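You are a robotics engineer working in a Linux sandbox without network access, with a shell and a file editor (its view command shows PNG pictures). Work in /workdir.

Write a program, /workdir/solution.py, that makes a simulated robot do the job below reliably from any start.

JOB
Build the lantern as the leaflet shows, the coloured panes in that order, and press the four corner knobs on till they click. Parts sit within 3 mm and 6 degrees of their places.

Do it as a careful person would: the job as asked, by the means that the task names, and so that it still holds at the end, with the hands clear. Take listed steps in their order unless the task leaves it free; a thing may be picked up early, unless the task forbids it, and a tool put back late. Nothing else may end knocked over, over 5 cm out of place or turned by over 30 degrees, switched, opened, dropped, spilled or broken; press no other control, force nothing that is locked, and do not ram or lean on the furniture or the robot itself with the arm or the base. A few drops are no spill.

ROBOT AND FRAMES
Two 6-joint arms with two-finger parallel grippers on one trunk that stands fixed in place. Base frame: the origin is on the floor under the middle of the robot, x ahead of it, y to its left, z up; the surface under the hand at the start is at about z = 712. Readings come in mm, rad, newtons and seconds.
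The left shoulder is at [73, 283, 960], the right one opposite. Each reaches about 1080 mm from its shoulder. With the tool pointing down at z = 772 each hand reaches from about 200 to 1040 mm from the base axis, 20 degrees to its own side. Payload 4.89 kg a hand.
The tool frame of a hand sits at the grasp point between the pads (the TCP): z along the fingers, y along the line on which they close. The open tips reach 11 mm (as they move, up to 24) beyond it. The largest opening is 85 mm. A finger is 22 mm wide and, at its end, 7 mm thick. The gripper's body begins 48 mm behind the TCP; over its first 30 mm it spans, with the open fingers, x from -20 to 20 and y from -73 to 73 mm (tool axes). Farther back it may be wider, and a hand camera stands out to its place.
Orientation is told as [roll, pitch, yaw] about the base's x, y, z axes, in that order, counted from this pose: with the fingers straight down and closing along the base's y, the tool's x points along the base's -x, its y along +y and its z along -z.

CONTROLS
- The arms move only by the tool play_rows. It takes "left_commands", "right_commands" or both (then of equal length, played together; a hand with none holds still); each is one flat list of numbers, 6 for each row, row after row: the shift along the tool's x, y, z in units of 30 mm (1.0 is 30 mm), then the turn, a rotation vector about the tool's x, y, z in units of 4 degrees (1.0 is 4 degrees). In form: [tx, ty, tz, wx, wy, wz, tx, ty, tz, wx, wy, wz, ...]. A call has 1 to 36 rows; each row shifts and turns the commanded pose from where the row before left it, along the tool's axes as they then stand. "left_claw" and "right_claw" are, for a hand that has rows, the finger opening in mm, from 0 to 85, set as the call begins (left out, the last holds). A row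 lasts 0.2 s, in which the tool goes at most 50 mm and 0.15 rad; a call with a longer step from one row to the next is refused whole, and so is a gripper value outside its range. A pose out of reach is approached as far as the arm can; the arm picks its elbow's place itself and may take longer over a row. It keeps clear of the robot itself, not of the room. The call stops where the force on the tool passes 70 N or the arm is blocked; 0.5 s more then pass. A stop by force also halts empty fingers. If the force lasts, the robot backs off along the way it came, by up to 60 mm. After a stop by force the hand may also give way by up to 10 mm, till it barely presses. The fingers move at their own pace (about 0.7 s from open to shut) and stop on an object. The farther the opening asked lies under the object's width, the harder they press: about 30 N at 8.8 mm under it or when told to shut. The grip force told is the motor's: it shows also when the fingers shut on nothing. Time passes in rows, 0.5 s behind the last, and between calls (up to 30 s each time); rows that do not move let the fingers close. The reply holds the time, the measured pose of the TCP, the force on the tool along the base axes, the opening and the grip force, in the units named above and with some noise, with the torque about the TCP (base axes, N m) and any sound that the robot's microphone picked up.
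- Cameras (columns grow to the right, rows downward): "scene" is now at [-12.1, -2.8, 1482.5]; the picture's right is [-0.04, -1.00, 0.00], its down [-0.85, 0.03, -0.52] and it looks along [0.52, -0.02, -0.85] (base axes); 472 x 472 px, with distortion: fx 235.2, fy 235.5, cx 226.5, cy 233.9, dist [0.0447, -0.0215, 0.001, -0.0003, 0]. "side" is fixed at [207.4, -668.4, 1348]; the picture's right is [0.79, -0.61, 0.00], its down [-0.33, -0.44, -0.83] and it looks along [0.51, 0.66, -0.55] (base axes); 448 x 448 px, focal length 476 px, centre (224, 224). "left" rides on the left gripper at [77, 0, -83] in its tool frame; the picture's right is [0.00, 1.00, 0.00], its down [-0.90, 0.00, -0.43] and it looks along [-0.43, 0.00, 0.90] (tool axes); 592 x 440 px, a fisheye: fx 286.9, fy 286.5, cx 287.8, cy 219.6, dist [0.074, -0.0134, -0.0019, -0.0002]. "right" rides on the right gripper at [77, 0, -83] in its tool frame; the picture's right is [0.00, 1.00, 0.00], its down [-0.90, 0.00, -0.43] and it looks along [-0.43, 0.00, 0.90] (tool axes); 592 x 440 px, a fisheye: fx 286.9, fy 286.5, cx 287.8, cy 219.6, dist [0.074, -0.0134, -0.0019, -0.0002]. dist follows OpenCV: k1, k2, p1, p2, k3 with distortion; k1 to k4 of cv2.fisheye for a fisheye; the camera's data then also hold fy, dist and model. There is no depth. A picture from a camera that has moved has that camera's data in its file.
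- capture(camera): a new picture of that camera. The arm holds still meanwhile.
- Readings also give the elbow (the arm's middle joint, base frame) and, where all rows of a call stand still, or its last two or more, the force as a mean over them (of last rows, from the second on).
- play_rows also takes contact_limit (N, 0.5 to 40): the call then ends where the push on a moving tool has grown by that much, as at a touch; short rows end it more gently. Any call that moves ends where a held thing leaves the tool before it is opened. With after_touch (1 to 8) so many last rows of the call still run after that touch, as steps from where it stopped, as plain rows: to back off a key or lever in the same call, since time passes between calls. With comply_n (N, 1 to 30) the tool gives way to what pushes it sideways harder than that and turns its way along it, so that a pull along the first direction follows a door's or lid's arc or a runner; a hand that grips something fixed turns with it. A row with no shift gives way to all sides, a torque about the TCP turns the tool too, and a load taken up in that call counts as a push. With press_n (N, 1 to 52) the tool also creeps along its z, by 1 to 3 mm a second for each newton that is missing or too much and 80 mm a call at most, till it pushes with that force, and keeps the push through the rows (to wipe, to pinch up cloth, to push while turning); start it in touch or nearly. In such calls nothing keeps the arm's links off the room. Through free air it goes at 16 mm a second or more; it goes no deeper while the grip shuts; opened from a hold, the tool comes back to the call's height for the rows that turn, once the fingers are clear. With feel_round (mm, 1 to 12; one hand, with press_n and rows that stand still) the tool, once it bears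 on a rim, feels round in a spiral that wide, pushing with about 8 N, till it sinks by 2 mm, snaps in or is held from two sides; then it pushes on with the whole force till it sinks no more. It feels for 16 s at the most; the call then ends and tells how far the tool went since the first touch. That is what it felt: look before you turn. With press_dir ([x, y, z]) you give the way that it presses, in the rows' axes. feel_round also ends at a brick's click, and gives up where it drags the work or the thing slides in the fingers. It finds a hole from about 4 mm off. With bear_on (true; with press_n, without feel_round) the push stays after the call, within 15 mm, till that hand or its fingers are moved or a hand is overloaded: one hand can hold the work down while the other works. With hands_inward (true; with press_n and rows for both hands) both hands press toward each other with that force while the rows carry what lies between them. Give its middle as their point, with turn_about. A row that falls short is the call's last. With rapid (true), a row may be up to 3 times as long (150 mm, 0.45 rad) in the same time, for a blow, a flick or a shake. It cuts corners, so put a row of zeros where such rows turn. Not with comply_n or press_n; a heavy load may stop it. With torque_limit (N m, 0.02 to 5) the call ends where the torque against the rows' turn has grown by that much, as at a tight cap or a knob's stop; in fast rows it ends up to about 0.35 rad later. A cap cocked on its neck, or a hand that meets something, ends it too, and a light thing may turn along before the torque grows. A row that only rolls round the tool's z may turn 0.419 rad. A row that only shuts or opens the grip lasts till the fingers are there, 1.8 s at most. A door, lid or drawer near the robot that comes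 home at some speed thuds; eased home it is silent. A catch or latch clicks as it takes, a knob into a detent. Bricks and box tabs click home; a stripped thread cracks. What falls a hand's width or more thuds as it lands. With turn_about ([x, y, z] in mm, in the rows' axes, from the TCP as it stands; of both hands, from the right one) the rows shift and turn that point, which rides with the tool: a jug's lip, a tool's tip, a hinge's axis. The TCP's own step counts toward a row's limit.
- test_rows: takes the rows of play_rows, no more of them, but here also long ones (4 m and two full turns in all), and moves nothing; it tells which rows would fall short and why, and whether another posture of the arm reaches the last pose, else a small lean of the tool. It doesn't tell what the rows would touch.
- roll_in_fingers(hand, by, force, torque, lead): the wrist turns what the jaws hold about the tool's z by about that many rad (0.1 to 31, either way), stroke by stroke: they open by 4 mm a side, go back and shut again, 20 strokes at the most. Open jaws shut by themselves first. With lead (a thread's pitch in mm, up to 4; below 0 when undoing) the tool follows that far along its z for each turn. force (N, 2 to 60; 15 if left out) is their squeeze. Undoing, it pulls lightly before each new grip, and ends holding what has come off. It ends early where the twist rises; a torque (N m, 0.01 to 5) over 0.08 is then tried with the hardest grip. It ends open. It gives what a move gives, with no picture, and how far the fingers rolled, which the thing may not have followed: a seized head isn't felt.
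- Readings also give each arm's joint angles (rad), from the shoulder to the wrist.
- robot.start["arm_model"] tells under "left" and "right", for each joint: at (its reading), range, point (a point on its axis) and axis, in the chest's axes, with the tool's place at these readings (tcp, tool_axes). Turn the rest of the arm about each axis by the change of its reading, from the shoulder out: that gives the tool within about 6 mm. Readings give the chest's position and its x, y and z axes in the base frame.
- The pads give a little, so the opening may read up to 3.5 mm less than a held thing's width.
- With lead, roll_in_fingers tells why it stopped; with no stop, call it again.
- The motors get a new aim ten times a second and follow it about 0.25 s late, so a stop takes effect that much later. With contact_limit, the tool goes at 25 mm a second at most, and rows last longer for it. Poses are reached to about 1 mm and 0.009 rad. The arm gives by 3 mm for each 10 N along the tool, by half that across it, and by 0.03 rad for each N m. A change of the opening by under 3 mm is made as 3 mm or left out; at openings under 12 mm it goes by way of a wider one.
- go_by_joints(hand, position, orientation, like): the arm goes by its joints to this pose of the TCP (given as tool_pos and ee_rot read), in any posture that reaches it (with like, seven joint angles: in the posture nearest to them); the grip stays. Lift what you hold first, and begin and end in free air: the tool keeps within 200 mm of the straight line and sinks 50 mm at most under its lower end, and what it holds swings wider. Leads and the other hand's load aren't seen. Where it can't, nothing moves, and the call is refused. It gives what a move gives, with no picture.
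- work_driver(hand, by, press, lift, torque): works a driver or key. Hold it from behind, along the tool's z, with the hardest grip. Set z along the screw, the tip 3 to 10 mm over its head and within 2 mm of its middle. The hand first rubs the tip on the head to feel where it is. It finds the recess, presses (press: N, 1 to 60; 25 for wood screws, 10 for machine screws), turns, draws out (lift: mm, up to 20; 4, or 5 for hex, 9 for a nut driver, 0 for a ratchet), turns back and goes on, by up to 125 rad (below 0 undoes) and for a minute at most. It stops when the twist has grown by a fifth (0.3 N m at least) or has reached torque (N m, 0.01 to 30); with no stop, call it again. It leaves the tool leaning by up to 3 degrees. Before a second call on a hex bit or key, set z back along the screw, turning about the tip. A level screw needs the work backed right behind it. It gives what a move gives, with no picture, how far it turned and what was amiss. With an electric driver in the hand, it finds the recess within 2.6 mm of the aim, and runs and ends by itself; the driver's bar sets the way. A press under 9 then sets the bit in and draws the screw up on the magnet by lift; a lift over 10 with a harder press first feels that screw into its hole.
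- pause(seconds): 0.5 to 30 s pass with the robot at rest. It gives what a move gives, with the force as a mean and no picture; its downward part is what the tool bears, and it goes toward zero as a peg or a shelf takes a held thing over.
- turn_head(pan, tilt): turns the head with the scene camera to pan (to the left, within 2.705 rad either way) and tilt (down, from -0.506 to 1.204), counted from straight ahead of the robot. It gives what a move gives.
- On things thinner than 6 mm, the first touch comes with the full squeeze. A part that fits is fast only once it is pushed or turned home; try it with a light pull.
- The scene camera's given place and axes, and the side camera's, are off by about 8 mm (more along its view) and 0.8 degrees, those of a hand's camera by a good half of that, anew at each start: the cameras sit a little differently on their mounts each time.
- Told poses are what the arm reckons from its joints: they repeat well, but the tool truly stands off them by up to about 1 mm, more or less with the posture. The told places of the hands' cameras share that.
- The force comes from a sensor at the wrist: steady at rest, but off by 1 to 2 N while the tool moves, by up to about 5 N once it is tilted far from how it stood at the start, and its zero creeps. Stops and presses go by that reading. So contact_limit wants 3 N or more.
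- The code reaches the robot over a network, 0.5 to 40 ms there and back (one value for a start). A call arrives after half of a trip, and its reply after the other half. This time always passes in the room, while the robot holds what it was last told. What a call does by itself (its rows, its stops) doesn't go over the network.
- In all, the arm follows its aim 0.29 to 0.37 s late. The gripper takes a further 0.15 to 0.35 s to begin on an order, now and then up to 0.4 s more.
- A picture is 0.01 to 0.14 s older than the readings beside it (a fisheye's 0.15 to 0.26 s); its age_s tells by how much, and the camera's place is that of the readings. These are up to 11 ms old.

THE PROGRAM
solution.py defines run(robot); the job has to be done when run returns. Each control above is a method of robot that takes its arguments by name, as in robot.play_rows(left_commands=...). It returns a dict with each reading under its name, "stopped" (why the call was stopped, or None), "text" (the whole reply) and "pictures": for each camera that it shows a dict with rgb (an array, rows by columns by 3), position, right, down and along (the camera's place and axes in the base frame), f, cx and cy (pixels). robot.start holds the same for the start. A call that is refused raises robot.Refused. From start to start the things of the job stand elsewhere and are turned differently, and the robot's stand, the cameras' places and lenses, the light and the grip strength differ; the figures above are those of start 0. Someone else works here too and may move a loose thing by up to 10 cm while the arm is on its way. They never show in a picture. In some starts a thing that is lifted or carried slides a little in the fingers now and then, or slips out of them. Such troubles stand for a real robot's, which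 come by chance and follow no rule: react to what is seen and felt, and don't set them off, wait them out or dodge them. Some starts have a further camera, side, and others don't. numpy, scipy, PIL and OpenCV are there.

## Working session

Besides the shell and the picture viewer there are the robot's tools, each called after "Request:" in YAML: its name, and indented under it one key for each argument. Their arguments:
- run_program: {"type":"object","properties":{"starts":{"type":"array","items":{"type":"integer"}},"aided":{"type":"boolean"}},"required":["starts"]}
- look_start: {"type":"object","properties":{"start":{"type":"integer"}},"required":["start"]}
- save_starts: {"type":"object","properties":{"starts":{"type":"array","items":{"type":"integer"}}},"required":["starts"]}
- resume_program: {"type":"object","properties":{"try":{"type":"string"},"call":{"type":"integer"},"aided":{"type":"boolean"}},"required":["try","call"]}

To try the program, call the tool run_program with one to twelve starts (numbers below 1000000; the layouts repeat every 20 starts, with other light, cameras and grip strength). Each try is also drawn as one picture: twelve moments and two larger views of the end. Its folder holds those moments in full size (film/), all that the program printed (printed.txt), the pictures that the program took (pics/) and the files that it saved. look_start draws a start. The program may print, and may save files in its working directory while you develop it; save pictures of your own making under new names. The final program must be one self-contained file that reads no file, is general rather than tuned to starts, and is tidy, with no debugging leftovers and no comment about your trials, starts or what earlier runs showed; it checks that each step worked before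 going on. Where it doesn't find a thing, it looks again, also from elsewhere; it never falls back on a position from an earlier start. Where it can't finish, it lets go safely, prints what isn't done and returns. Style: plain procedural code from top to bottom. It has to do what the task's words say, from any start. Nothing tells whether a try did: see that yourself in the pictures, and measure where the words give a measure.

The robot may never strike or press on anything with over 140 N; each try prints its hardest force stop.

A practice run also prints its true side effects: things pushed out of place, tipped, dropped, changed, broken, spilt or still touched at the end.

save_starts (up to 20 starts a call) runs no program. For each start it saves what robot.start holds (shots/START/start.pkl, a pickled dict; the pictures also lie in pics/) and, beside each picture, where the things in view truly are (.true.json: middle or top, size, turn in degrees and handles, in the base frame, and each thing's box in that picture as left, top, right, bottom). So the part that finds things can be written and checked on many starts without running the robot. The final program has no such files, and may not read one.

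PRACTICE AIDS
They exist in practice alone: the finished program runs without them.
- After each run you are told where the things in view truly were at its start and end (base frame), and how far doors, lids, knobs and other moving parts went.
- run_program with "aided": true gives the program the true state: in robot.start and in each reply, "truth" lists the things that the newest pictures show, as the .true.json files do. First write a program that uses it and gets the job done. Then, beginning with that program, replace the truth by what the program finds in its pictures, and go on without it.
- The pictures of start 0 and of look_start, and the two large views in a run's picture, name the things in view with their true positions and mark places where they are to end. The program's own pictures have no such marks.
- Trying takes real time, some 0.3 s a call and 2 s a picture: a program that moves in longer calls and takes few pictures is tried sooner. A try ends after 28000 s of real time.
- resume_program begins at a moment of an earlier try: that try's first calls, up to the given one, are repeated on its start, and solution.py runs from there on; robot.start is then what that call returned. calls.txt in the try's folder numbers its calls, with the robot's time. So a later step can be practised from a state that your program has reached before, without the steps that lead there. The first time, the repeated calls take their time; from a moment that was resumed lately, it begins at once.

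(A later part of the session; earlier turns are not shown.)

View /workdir/view/a.png

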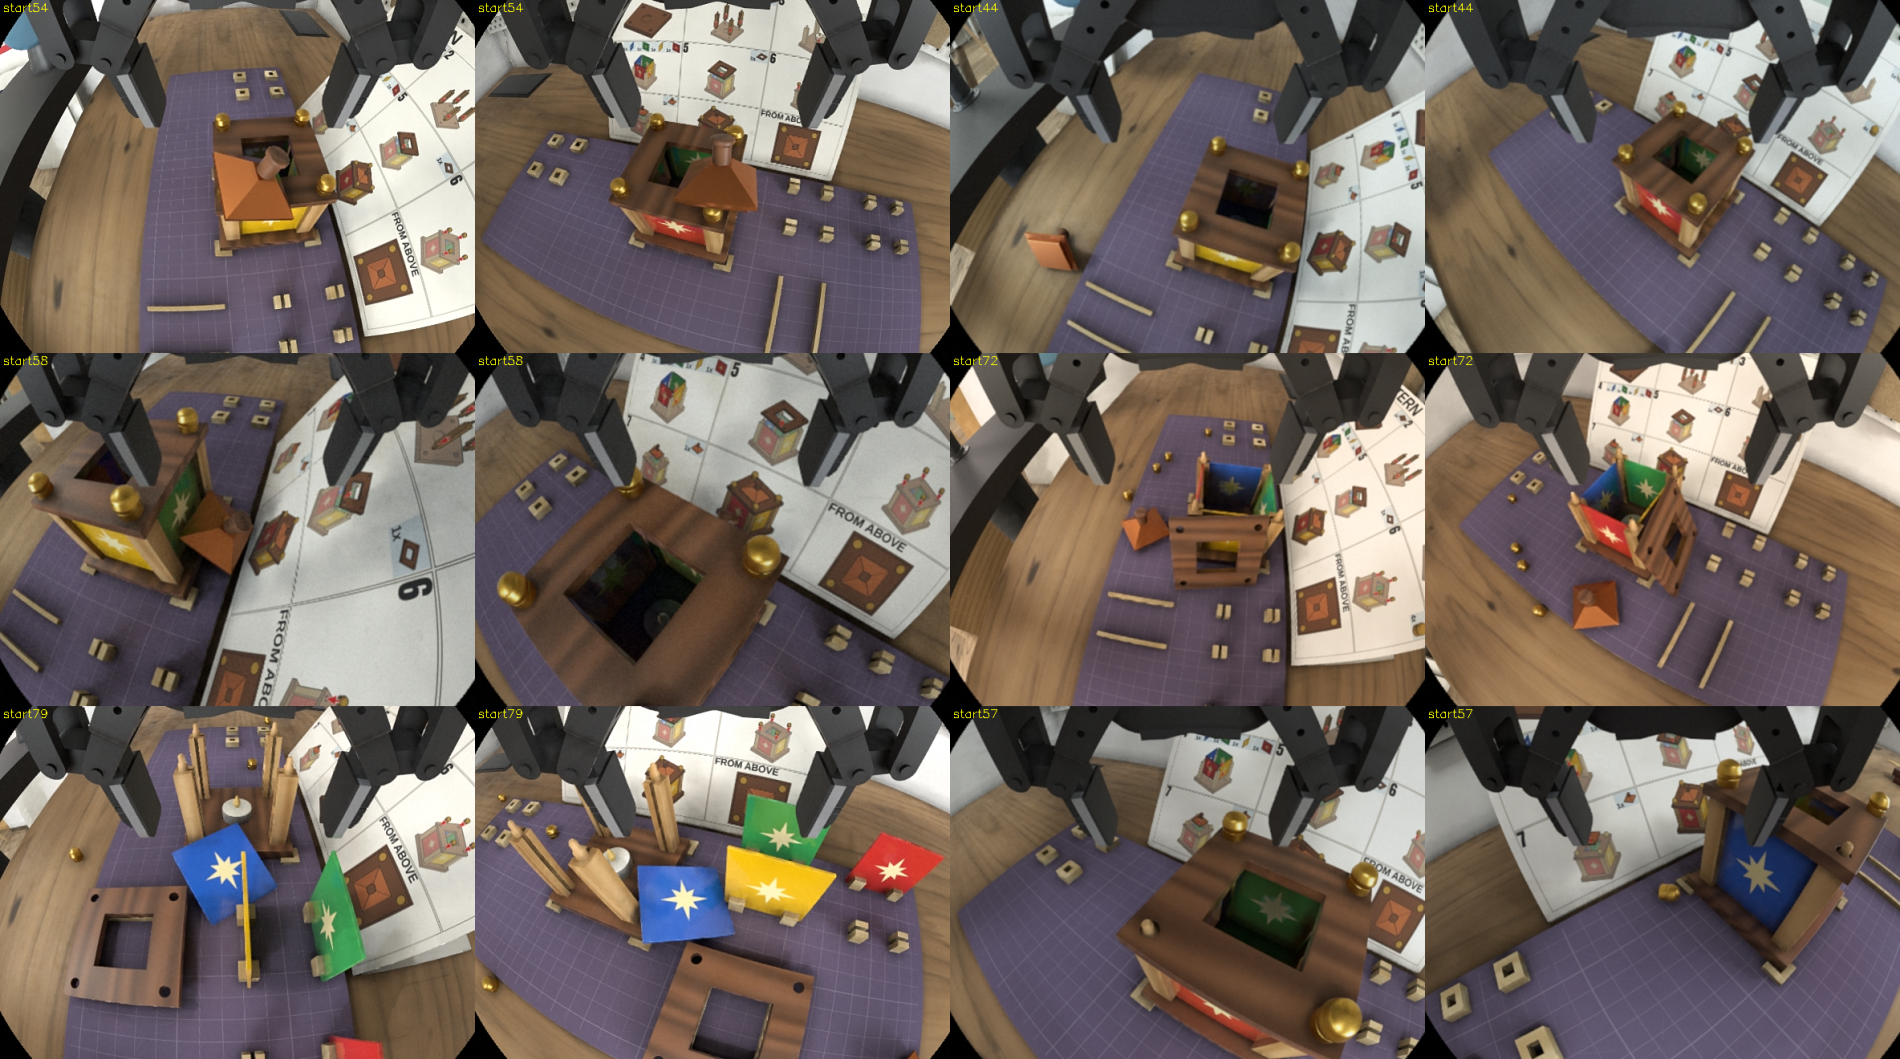

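```bash
cd /workdir; ls; wc -l src/*.py; cat src/10_head.py src/20_shapes.py
```

```text
__pycache__
dev
pics
runs
shots
solution.py
src
start0
truth_list.py
view
  109 src/10_head.py
  222 src/20_shapes.py
  232 src/30_camera.py
   91 src/40_motion.py
  384 src/50_find.py
  190 src/55_plan.py
  167 src/60_survey.py
  465 src/70_handle.py
  108 src/80_steps.py
 1968 total
"""Builds the lantern kit in the leaflet's order: posts, tea light, panes, top frame, knobs, roof.

Parts are found by colour in the hand cameras' pictures and measured by fitting their edges.
Each one is taken, measured again in the fingers together with its seat, eased in by touch and
checked. Lengths are in mm, angles in degrees, and poses are 4 x 4 matrices in the base frame.
"""
import itertools
from collections import Counter, namedtuple
from functools import lru_cache
from types import SimpleNamespace

import cv2
import numpy as np
from scipy.optimize import least_squares, linear_sum_assignment
from scipy.spatial import ConvexHull, cKDTree
from scipy.spatial.transform import Rotation

HANDS = ("left", "right")
TABLE_Z = 712.0
BOARD_Z = TABLE_Z + 6.0
UP_HIGH = BOARD_Z + 85          # a loose part whose middle is higher than this lies on top of the lantern
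TOOL_DOWN = np.diag([-1.0, 1.0, -1.0, 1.0])
ROW_UNITS = np.array([30.0] * 3 + [np.radians(4)] * 3)
WRIST_TO_TOOL, WRIST_OFFSET, WRIST_LINK = 242.0, 134.0, 100.0
WRIST_ROLL = 155.0              # usable turn of the last joint, either way
MAX_STRETCH = 795.0             # shoulder to wrist with the elbow still well bent
MOUNT_SPREAD = np.r_[4.0, 4.0, 7.0, np.radians([1.0, 1.0, 1.0])]

world = SimpleNamespace()


class Unfinished(Exception):
    """A step that cannot be completed."""


# ---------------------------------------------------------------- poses

def pose(position=(0, 0, 0), yaw=0.0, pitch=0.0, roll=0.0):
    matrix = np.eye(4)
    matrix[:3, :3] = Rotation.from_euler("xyz", [roll, pitch, yaw], degrees=True).as_matrix()
    matrix[:3, 3] = position
    return matrix


def small_move(step):
    """The pose for a shift and a rotation vector in radians."""
    matrix = np.eye(4)
    matrix[:3, :3] = Rotation.from_rotvec(step[3:]).as_matrix()
    matrix[:3, 3] = step[:3]
    return matrix


def step_between(a, b):
    """Shift and rotation vector from pose a to pose b, in the axes of a."""
    change = inverse(a) @ b
    return np.r_[change[:3, 3], Rotation.from_matrix(change[:3, :3]).as_rotvec()]


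def inverse(matrix):
    return np.linalg.inv(matrix)


def carry(matrix, points):
    return np.asarray(points, float) @ matrix[:3, :3].T + matrix[:3, 3]


def carry_each(matrices, points):
    return points @ matrices[:, :3, :3].transpose(0, 2, 1) + matrices[:, None, :3, 3]


def shifted(matrix, x=0.0, y=0.0, z=0.0):
    result = matrix.copy()
    result[:3, 3] += (x, y, z)
    return result


def at_height(matrix, z):
    return shifted(matrix, z=z - matrix[2, 3])


def unit(vectors):
    return vectors / (np.linalg.norm(vectors, axis=-1, keepdims=True) + 1e-12)


def wrap(angle, period=360.0):
    return (angle + period / 2) % period - period / 2


def yaw_of(matrix):
    return np.degrees(np.arctan2(-matrix[0, 1], matrix[1, 1]))


def tilt_of(matrix):
    return np.degrees(np.arccos(np.clip(matrix[2, 2], -1, 1)))


def apart(a, b):
    """Level distance between two poses."""
    return float(np.hypot(*(a[:2, 3] - b[:2, 3])))


def upright(matrix):
    return pose(matrix[:3, 3], yaw_of(matrix))


def turns_of(matrix, turns):
    return [matrix @ pose(yaw=turn) for turn in turns]


# ---------------------------------------------------------------- shapes of the parts
# A shape has sharp edges, turned surfaces (whose outline depends on the view) and convex solids.

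def square(half, z, x=0.0, y=0.0):
    return [(x + a * half, y + b * half, z) for a, b in ((1, 1), (-1, 1), (-1, -1), (1, -1))]


def circle(radius, z, x=0.0, y=0.0, count=24):
    turn = np.arange(count) * 2 * np.pi / count
    return [(x + radius * np.cos(t), y + radius * np.sin(t), z) for t in turn]


def loop(points):
    return list(zip(points, points[1:] + points[:1]))


def block(xs, ys, zs):
    return list(itertools.product(xs, ys, zs))


def block_edges(corners):
    return [(a, b) for a, b in itertools.combinations(corners, 2) if np.sum(np.not_equal(a, b)) == 1]


def turned_solid(profile, inset=0.0):
    return [p for radius, z in profile for p in circle(radius - inset, z, count=12)]


def solid(corners):
    corners = np.array(corners, float)
    return SimpleNamespace(corners=corners, planes=np.unique(ConvexHull(corners).equations.round(5), axis=0))


def turned_edges(profile, count=32):
    """The facet edges of a turned surface, each with the normals of the two facets that meet at it."""
    rings = np.array([circle(max(radius, 1e-3), z, count=count) for radius, z in [(0, profile[0][1]), *profile, (0, profile[-1][1])]])
    ahead = np.roll(rings, -1, axis=1)
    normals = unit(np.cross(ahead[1:] - rings[:-1], rings[1:] - ahead[:-1]))
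    edges = []
    for i, j in itertools.product(range(1, len(rings) - 1), range(count)):
        edges.append((rings[i, j], ahead[i, j], normals[i - 1, j], normals[i, j]))
        if i < len(rings) - 2:
            edges.append((rings[i, j], rings[i + 1, j], normals[i, j - 1], normals[i, j]))
    return edges


def shape(sharp, solids, turned=(), faceted=()):
    """Samples the edges. One shows where just one of its two facets faces the eye: a sharp one always."""
    anyway = np.array([0.3, 0.5, 0.8])
    edges = [(a, b, anyway, -anyway, 2.0) for a, b in np.array(sharp, float)]
    edges += [(*edge, 0.7) for profile in turned for edge in turned_edges(profile)] + list(faceted)
    samples = []
    for a, b, one, other, spacing in edges:
        length = np.linalg.norm(b - a)
        trim = 1.0 if length > 8 else 0.0
        count = max(1, round((length - 2 * trim) / spacing))
        for along in trim + (np.arange(count) + 0.5) * (length - 2 * trim) / count:
            samples.append((a + (b - a) * along / length, (b - a) / length, one, other))
    samples = np.array(samples)
    return SimpleNamespace(points=samples[:, 0], tangents=samples[:, 1], facets=samples[:, 2:], solids=[solid(s) for s in solids])


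BOARD = np.array([140.0, 380.0])    # half its size
CORNER = 47.5                   # mortises, pegs and holes lie this far from the lantern's axis in x and y
CORNERS = [(CORNER, CORNER), (-CORNER, CORNER), (-CORNER, -CORNER), (CORNER, -CORNER)]
BASE_HEIGHT = 16.0
TENON = 11.0
POST_HEIGHT = 92.0
PEG = [(4.5, 92.0), (4.5, 98.5), (2.9, 101.7), (2.9, 107.2), (2.3, 108.0)]
PANE_HEIGHT = 90.0
FRAME_HEIGHT = 9.0
PLUG = 6.0
KNOB = [(8.6, 0.0), (8.6, 6.5), (9.5, 10.5), (7.7, 16.3), (1.8, 20.0)]
LIGHT = [(19.0, 0.0), (19.0, 18.0), (17.8, 19.0)]
FLAME = [(3.2, 19.0), (4.4, 25.0), (1.0, 36.0)]
HANDLE = [(8.0, 23.0), (8.0, 40.0), (10.0, 42.0), (10.0, 44.0), (8.5, 46.0)]


def board_shape():
    """Origin in the middle of the top face."""
    return shape(loop([(x * BOARD[0], y * BOARD[1], 0) for x, y, _ in square(1, 0)]), [])


def base_shape():
    """Origin in the middle of the top face."""
    body = block((-65, 65), (-65, 65), (-BASE_HEIGHT, 0))
    edges = loop(square(65, 0)) + loop(circle(20.5, 0))
    for x, y in CORNERS:
        edges += 2 * loop(square(5.3, 0, x, y))
    return shape(edges, [body])


def post_shape():
    """Origin on the axis at the shoulder above the tenon; the grooves face -x and -y."""
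    section = [(9, 9), (-9, 9), (-9, 2.1), (-4, 2.1), (-4, -2.1), (-9, -2.1), (-9, -9),
               (-2.1, -9), (-2.1, -4), (2.1, -4), (2.1, -9), (9, -9)]
    edges = [((x, y, 0), (x, y, POST_HEIGHT)) for x, y in section if max(abs(x), abs(y)) == 9]
    edges += 2 * (loop([(x, y, POST_HEIGHT) for x, y in section]) + loop([(x, y, 0) for x, y in section]))
    tenon = block((-5, 5), (-5, 5), (-TENON, 0))
    solids = [block((-9, 9), (-9, 9), (0, POST_HEIGHT)), tenon, turned_solid(PEG[:2], 0.2), turned_solid(PEG[2:], 0.2)]
    return shape(edges + block_edges(tenon) + loop(square(5, -TENON)), solids, [PEG])


def pane_shape():
    """Origin in the middle of the lower edge; x runs along that edge."""
    body = block((-42.5, 42.5), (-1.5, 1.5), (0, PANE_HEIGHT))
    edges = block_edges(body)
    ends = [(a, b) for a, b in edges if a[1] != b[1]]
    return shape(edges + 5 * ends, [body])


def frame_shape():
    """Origin in the middle of the lower face."""
    top = FRAME_HEIGHT
    edges = block_edges(block((-60, 60), (-60, 60), (0, top))) + loop(square(28, top)) + loop(square(28, 0))
    for x, y in CORNERS:
        edges += loop(circle(5, top, x, y))
    bars = [block((-60, 60), (28 * s, 60 * s), (0, top)) for s in (1, -1)]
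    bars += [block((28 * s, 60 * s), (-60, 60), (0, top)) for s in (1, -1)]
    return shape(edges, bars)


def knob_shape():
    """Origin in the middle of the foot. The bore counts only where it is seen from well below."""
    bore = [(a, b, (a + b) * (1, 1, 0) + (0, 0, -4), (a + b) * (1, 1, 0) + (0, 0, 4), 0.4) for a, b in np.array(loop(circle(3.2, -0.1)))]
    return shape([], [turned_solid(KNOB[:2], 0.2), turned_solid(KNOB[1:], 0.2)], [KNOB], bore)


def light_shape():
    """Origin in the middle of the foot."""
    return shape([], [turned_solid(LIGHT, 0.2), turned_solid(FLAME, 0.2)], [LIGHT, FLAME, FLAME])


def roof_shape():
    """Origin in the middle under the eaves; the plug for the frame's window hangs below."""
    eaves, ridge = square(33, 2), square(9, 23)
    edges = loop(eaves) + list(zip(eaves, ridge)) + loop(ridge)
    solids = [square(33, 0) + eaves + ridge, block((-27.5, 27.5), (-27.5, 27.5), (-PLUG, 0)),
              turned_solid(HANDLE[:2], 0.2), turned_solid(HANDLE[1:], 0.2)]
    return shape(edges, solids, [HANDLE])


def holder_shape(blocks, more_edges=()):
    """The origin is that of the part that rests in the holder."""
    return shape([edge for corners in blocks for edge in block_edges(corners)] + list(more_edges), blocks)


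def leaflet_shape():
    """The leaflet on its easel. The origin is that of the base, which stands before it."""
    foot = block((107, 302), (-209, 209), (-22,))
    return shape(loop(foot), [foot + block((262, 302), (-209, 209), (250,))])


def pads_shape():
    """The pale side faces of the wide open finger pads, in the tool frame."""
    faces = [block((11,), (44.3 * side, 49.55 * side), (-26.3, 8.3)) for side in (1, -1)]
    edges = [edge for face in faces for edge in block_edges(face)]
    return shape(edges + 4 * [(a, b) for a, b in edges if a[2] == b[2]], [])


SHAPES = {"board": board_shape(), "base": base_shape(), "post": post_shape(), "pane": pane_shape(), "frame": frame_shape(),
          "knob": knob_shape(), "light": light_shape(), "roof": roof_shape(), "pads": pads_shape(), "leaflet": leaflet_shape(),
          "stand": holder_shape([block((-14, 14), (-14, 14), (-12, 0))], 2 * loop(square(5.6, 0))),
          "rack": holder_shape([block((20 * x, 36 * x), (2 * y, 9 * y), (0, 18)) for x, y, _ in square(1, 0)]),
          "rails": holder_shape([block((-62, 62), (26 * y, 34 * y), (-8, -0.5)) for y in (1, -1)]),
          "stops": holder_shape([block((48 * x, 72 * x), (48 * y, 72 * y), (-16, -4)) for x, y, _ in square(1, 0)])}
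HOLDERS = {"post": "stand", "pane": "rack", "frame": "rails", "base": "stops"}


def surface_points(corners, spacing=6.0):
    corners = np.array(corners, float)
    points = []
    for a, b, c in corners[ConvexHull(corners).simplices]:
        count = int(np.ceil(max(np.linalg.norm([a - b, b - c, c - a], axis=1)) / spacing))
        points += [a + ((b - a) * i + (c - a) * j) / count for i in range(count + 1) for j in range(count + 1 - i)]
    points = np.array(points)
    return points[np.unique(np.round(points / (0.7 * spacing)), axis=0, return_index=True)[1]].tolist() + corners.tolist()


@lru_cache(maxsize=None)
def part_points(kind):
    return np.array([point for piece in SHAPES[kind].solids for point in surface_points(piece.corners)])


@lru_cache(maxsize=None)
def middle_of(kind):
    return (part_points(kind).min(axis=0) + part_points(kind).max(axis=0)) / 2


@lru_cache(maxsize=None)
def radius_of(kind):
    return np.linalg.norm(part_points(kind) - middle_of(kind), axis=1).max()


def new_part(name, place, hand=None):
    """A part lies at its pose in the base frame, or in the tool frame while a hand holds it."""
    return SimpleNamespace(name=name, kind=name.split()[-1], pose=place, hand=hand, grasp=None, holder=None, built=False, studied=False)


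def centre_of(part):
    return pose(carry(part.pose, middle_of(part.kind)))


def has_fallen(part):
    return tilt_of(part.pose) > 30 and part.kind != "frame"


def fingertip(width):
    """How far the tips reach beyond the grasp point at an opening."""
    return np.sqrt(57.15 ** 2 - (min(width, 85) / 2 - 5) ** 2) - 32.1


def gripper_solids(width):
    """Corner points of the pads, links and palm in the tool frame."""
    tip, inner = fingertip(width), width / 2
    pad = block((-11, 11), (inner, inner + 7), (tip,)) + block((-11, 11), (inner, inner + 13), (tip - 7, tip - 37))
    link = (block((-14, 14), (inner + 2.5, inner + 30), (tip - 44, tip - 54)) + block((-14, 14), (inner + 2.5, inner + 14), (tip - 36,))
            + block((-20, 20), (inner + 6, inner + 24), (tip - 48,)) + block((-20, 20), (6, 64 + width / 9), (-62, -82)))
    fingers = [np.array(piece) * (1, side, 1) for piece in (pad, link) for side in (1, -1)]
    return fingers + [np.array(block((-20, 20), (-40, 40), (-54, -90)))]
```

```bash
cd /workdir; cat src/30_camera.py src/40_motion.py
```

```text
# ---------------------------------------------------------------- hand cameras

def camera_pose(picture):
    u, _, v = np.linalg.svd(np.array([picture["right"], picture["down"], picture["along"]]).T)
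    matrix = pose(picture["position"])
    matrix[:3, :3] = u @ v
    return matrix


def make_view(hand, picture):
    return SimpleNamespace(
        hand=hand, rgb=picture["rgb"], image=picture["rgb"].astype(np.float32), flow=None, hues=None, tints={},
        tool=camera_pose(picture) @ inverse(world.told_mount[hand]),
        focal=np.array([picture["f"], picture["fy"]]), centre=np.array([picture["cx"], picture["cy"]]),
        dist=picture["dist"], fingers=[solid(s) for s in gripper_solids(width_of(hand))])


def look(hand):
    return make_view(hand, world.robot.capture(camera=hand)["pictures"][hand])


def eye(view):
    return view.tool @ world.mount[view.hand]


def project(view, points):
    """Pixels of points given in the base frame."""
    local = carry(inverse(eye(view)), points)
    across = np.hypot(local[..., 0], local[..., 1]) + 1e-9
    angle = np.minimum(np.arctan2(across, local[..., 2]), 1.4)
    radius = angle * np.polyval([*view.dist[::-1], 1.0], angle * angle)
    return view.centre + view.focal * local[..., :2] * (radius / across)[..., None]


def in_picture(view, pixels, border=6):
    size = np.array(view.rgb.shape[1::-1])
    inside = np.all((pixels > border) & (pixels < size - 1 - border), axis=-1)
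    return inside & (np.linalg.norm(pixels - view.centre, axis=-1) < 1.1 * view.focal[0] - border)


def sample(image, pixels, method=cv2.INTER_LINEAR):
    """Values of an image at a two-dimensional array of pixels."""
    return cv2.remap(image, pixels.astype(np.float32), None, method, borderMode=cv2.BORDER_REPLICATE)


def hidden(points, origin, solids, place, margin):
    """Which points the solids, grown by a margin, hide from an origin."""
    back = inverse(place)
    origin = carry(back, origin)
    rays = carry(back, points) - origin
    covered = np.zeros(len(points), bool)
    for piece in solids:
        outside = piece.planes[:, :3] @ origin + piece.planes[:, 3] - margin
        rate = rays @ piece.planes[:, :3].T
        rate[np.abs(rate) < 1e-9] = 1e-9
        reach = -outside / rate
        enter = np.where(rate < 0, reach, 0).max(axis=1)
        leave = np.where(rate > 0, reach, 1).min(axis=1)
        covered |= enter < np.minimum(leave, 1)
    return covered


def place_in(view, part):
    return view.tool @ part.pose if part.hand else part.pose


def in_sight(view, points, part=None, others=()):
    """Which points are in the picture and not behind the fingers, the part itself or other parts."""
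    origin = eye(view)[:3, 3]
    seen = in_picture(view, project(view, points))
    if part is None or part.kind != "pads":
        seen &= ~hidden(points, origin, view.fingers, view.tool, 0.8)
    if part is not None:
        seen &= ~hidden(points, origin, SHAPES[part.kind].solids, place_in(view, part), -0.05)
    rays = unit(points - origin)
    for other in others:
        if other is not part and other.hand in (None, view.hand):
            place = place_in(view, other)
            towards = carry(place, middle_of(other.kind)) - origin
            if np.any(towards @ towards - (rays @ towards) ** 2 < (radius_of(other.kind) + 2) ** 2):
                margin = -0.3 if part is not None and part.built and other.built else 1.0
                seen[seen] = ~hidden(points[seen], origin, SHAPES[other.kind].solids, place, margin)
    return seen


# ---------------------------------------------------------------- fitting shapes to edges

def outline(view, part, others):
    """Visible edge points of a part in its own frame, with their normals in the picture."""
    model, place = SHAPES[part.kind], place_in(view, part)
    origin = carry(inverse(place), eye(view)[:3, 3])
    shows = np.einsum("nfk,nk->nf", model.facets, origin - model.points).prod(axis=1) < 0
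    points, tangents = model.points[shows], model.tangents[shows]
    seen = in_sight(view, carry(place, points), part, others)
    points, tangents = points[seen], tangents[seen]
    along = unit(project(view, carry(place, points + 0.1 * tangents)) - project(view, carry(place, points)))
    return points, along[:, ::-1] * (1, -1)


def nearest_edges(view, pixels, normals, span):
    """Offset along the normal to the best edge within a span of pixels, and that edge's contrast."""
    steps = np.arange(-span - 1.5, span + 1.6, 0.5)
    line = pixels[:, None] + steps[None, :, None] * normals[:, None]
    aside = normals[:, None, ::-1] * (1, -1)
    profile = sum(sample(view.image, line + k * aside, cv2.INTER_CUBIC) for k in (-1, 0, 1)) / 3
    slope = np.linalg.norm(profile[:, 4:] + profile[:, 3:-1] - profile[:, 1:-3] - profile[:, :-4], axis=2) / 3
    before, here, after = slope[:, :-2], slope[:, 1:-1], slope[:, 2:]
    offsets = steps[3:-3] + 0.25 * (before - after) / np.minimum(before - 2 * here + after, -1e-6)
    merit = np.sqrt(here) * ((here >= before) & (here > after)) * np.exp(-(steps[3:-3] / span) ** 2)
    best = np.arange(len(pixels)), merit.argmax(axis=1)
    found = merit[best] > 0
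    return np.where(found, offsets[best], 0), np.where(found, here[best], 0)


def crowded(pixels, normals):
    """Which edge points have a parallel edge so close that the two blur into one."""
    pairs = cKDTree(pixels).query_pairs(3.0, output_type="ndarray")
    a, b = pairs.T
    gap = np.abs(np.sum((pixels[a] - pixels[b]) * normals[a], axis=1))
    close = (np.abs(np.sum(normals[a] * normals[b], axis=1)) > 0.95) & (gap > 0.9) & (gap < 2.6)
    return np.isin(np.arange(len(pixels)), pairs[close])


def edge_equations(view, part, others, span):
    """The part's edge points, how their offsets in the picture change as they move, the offsets and weights."""
    points, normals = outline(view, part, others)
    spots = carry(place_in(view, part), points)
    if len(spots) == 0:
        return spots, spots, np.zeros(0), np.zeros(0)
    pixels = project(view, spots)
    offsets, contrast = nearest_edges(view, pixels, normals, span)
    pulls = np.stack([np.sum((project(view, spots + 0.01 * axis) - pixels) * normals, axis=1) / 0.01 for axis in np.eye(3)], 1)
    weights = contrast ** 2 / (contrast ** 2 + 36) / (1 + (offsets / (0.25 * span)) ** 2) ** 2
    return spots, pulls, offsets, weights * np.where(crowded(pixels, normals), 0.15, 1.0)


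def levers(frame, spots, pulls):
    local = pulls @ frame[:3, :3]
    return np.c_[local, np.cross(carry(inverse(frame), spots), local)]


def loose(parts, spread, expected=None, pivot=np.eye(4)):
    """A rigid group for fit(): its first part is expected at a pose, give or take a spread.

    The spread is in mm and degrees along the axes of the pivot, a frame that rides on that part.
    """
    expected = parts[0].pose if expected is None else expected
    return SimpleNamespace(parts=parts, expected=expected @ pivot, pivot=pivot, spread=np.r_[spread[:3], np.radians(spread[3:])])


def move_together(parts, new_pose):
    change = new_pose @ inverse(parts[0].pose)
    for part in parts:
        part.pose = change @ part.pose


def fit(views, groups, others=(), spans=(5, 4, 3, 2, 2, 2), mount_too=False):
    """Moves groups of parts, and the camera on its mount if asked, until their edges lie on the pictures'."""
    hand = views[0].hand
    spreads = [group.spread for group in groups] + [MOUNT_SPREAD] * mount_too
    stiffness = np.concatenate(spreads) ** -2.0
    for span in spans:
        strain = [step_between(group.parts[0].pose @ group.pivot, group.expected) for group in groups]
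        strain += [step_between(world.mount[hand], world.told_mount[hand])] * mount_too
        matrix, vector = np.diag(stiffness), stiffness * np.concatenate(strain)
        for view, (i, group) in itertools.product(views, enumerate(groups)):
            for part in group.parts:
                spots, pulls, offsets, weights = edge_equations(view, part, others, span)
                rows = np.zeros((len(spots), len(stiffness)))
                rows[:, 6 * i:6 * i + 6] = levers(place_in(view, group.parts[0]) @ group.pivot, spots, pulls)
                if mount_too:
                    rows[:, -6:] = -levers(eye(view), spots, pulls)
                matrix += rows.T @ (rows * weights[:, None])
                vector += rows.T @ (offsets * weights)
        steps = np.linalg.solve(matrix, vector).reshape(-1, 6)
        for group, step in zip(groups, steps):
            move_together(group.parts, group.parts[0].pose @ group.pivot @ small_move(step) @ inverse(group.pivot))
        if mount_too:
            world.mount[hand] = world.mount[hand] @ small_move(steps[-1])


def edge_flow(view):
    """Per pixel the doubled angle of the colour gradient, as a vector that saturates with contrast."""
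    if view.flow is None:
        smooth = cv2.GaussianBlur(view.image, (0, 0), 0.8)
        gx, gy = (cv2.Sobel(smooth, cv2.CV_32F, *order) / 8 for order in ((1, 0), (0, 1)))
        xx, xy, yy = (gx * gx).sum(2), (gx * gy).sum(2), (gy * gy).sum(2)
        view.flow = np.dstack([xx - yy, 2 * xy]) / (xx + yy + 36)[..., None]
    return view.flow


def edge_scores(views, part, moves, others=()):
    """How well the part's edges meet the pictures' (up to 1) after each of some moves in its own frame."""
    total, count = np.zeros(len(moves)), 0
    for view in views:
        points, normals = outline(view, part, others)
        points, normals = points[::len(points) // 250 + 1], normals[::len(points) // 250 + 1]
        if len(points):
            spots = carry_each(place_in(view, part) @ np.array(moves), points)
            doubled = np.c_[normals[:, 0] ** 2 - normals[:, 1] ** 2, 2 * normals[:, 0] * normals[:, 1]]
            total += np.sum(sample(edge_flow(view), project(view, spots)) * doubled, axis=(1, 2))
            count += len(points)
    return total / max(count, 20)


def match(views, part, others=()):
    return edge_scores(views, part, [np.eye(4)], others)[0]


def spread_of(reach, step):
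    return step * np.arange(-round(reach / step), round(reach / step) + 1)


def shifts(xs=(0,), ys=(0,), zs=(0,)):
    moves = np.tile(np.eye(4), (len(xs) * len(ys) * len(zs), 1, 1))
    moves[:, :3, 3] = block(xs, ys, zs)
    return moves


def best_pose(views, part, starts, moves, others=(), by_colour=0.0):
    """Puts the part at the start pose and move that suit the pictures best; returns the score."""
    results = []
    for start in starts:
        part.pose = start
        scores = edge_scores(views, part, moves, others)
        if by_colour:
            scores += by_colour * tint_shares(views, part, moves, others)
        results.append((scores.max(), start @ moves[scores.argmax()]))
    score, part.pose = max(results, key=lambda result: result[0])
    return score


# ---------------------------------------------------------------- moving the arms

def tool_of(hand):
    """The measured pose of a hand."""
    roll, pitch, yaw = np.degrees(world.reply[hand + "_ee_rot"])
    return pose(world.reply[hand + "_tool_pos"], yaw, pitch, roll) @ TOOL_DOWN


def width_of(hand):
    return world.reply[hand + "_width"]


def force_on(hand):
    return np.array(world.reply.get(hand + "_mean force", world.reply[hand + "_ft_force"]), float)


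def bearing(hand, point):
    """The direction from a hand's shoulder to a point."""
    x, y = np.asarray(point)[:2] - world.shoulder[hand][:2]
    return np.degrees(np.arctan2(y, x))


def wrist_joints(hand, tool):
    """Where the three joints of the wrist lie for a pose, from the hand to the forearm; None if they cannot turn so."""
    wrist = tool[:3, 3] - WRIST_TO_TOOL * tool[:3, 2]
    x, y, _ = wrist - world.shoulder[hand]
    side = 1 if hand == "left" else -1
    heading = np.arctan2(y, x) + side * np.arcsin(min(1, WRIST_OFFSET / np.hypot(x, y)))
    across = np.array([-np.sin(heading), np.cos(heading), 0])
    link = unit(np.cross(tool[:3, 2], across))
    if -tool[:3, 0] @ link < np.cos(np.radians(WRIST_ROLL)) or abs(across @ tool[:3, 2]) > 0.8:
        return None
    return np.cumsum([wrist, -WRIST_LINK * link, side * WRIST_OFFSET * across], axis=0)


def stretch(hand, tool):
    """The distance that upper arm and forearm must span for a pose."""
    joints = wrist_joints(hand, tool)
    return np.inf if joints is None else float(np.linalg.norm(joints[-1] - world.shoulder[hand]))


def path(start, goal, step):
    """Poses along a straight line. The hand turns by way of straight ahead, never round the back."""
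    swing = yaw_of(goal) - yaw_of(start)
    lean = step_between(start, pose(yaw=-swing) @ goal)[3:]
    way = goal[:3, 3] - start[:3, 3]
    count = max(1, int(np.ceil(max(np.linalg.norm(way) / step, (abs(np.radians(swing)) + np.linalg.norm(lean)) / 0.13))))
    poses = []
    for share in np.linspace(0, 1, count + 1):
        poses.append(pose(yaw=share * swing) @ start @ small_move(np.r_[0, 0, 0, share * lean]))
        poses[-1][:3, 3] = start[:3, 3] + share * way
    return poses


def move(hand, goal, step=40.0, claw=None, rest=0, **options):
    """Moves a hand in a straight line; tells whether it got there without being stopped."""
    poses = path(world.aim[hand], goal, step)
    rows = [step_between(a, b) / ROW_UNITS for a, b in zip(poses, poses[1:])] + [np.zeros(6)] * rest
    if claw is not None:
        options[hand + "_claw"] = float(claw)
    for chunk in np.array_split(np.array(rows), -(-len(rows) // 36)):
        world.reply = world.robot.play_rows(**{hand + "_commands": chunk.ravel().tolist()}, **options)
        world.sounds += world.reply.get("heard", "") + " "
        if world.reply["stopped"]:
            break
    tool = tool_of(hand)
    miss = step_between(goal, tool)
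    turned_short = np.linalg.norm(miss[3:]) > np.radians(1.5)
    arrived = not world.reply["stopped"] and np.linalg.norm(miss[:3]) < 4 and not turned_short
    world.aim[hand] = (tool if turned_short else goal).copy()
    astray = np.abs(tool[:3, 3] - goal[:3, 3]) > 1.0
    world.aim[hand][:3, 3] = np.where(astray, tool[:3, 3], goal[:3, 3])
    return arrived


def go(hand, goal, step=40.0, **options):
    """Moves through free air, and makes up for what a fast move falls short."""
    arrived = move(hand, goal, step, **options) or (not world.reply["stopped"] and move(hand, goal, 10, rest=2))
    if not arrived: note('MISS', hand, D(goal, tool_of(hand)), world.reply['stopped'])
    if world.reply["stopped"] and "left the tool" not in world.reply["stopped"]:
        world.bumps += 1
        if world.bumps > 2:
            raise Unfinished("an arm keeps meeting something unseen")
    return arrived


def set_claw(hand, opening, rest=3):
    move(hand, world.aim[hand], claw=opening, rest=rest)
    return width_of(hand)
```

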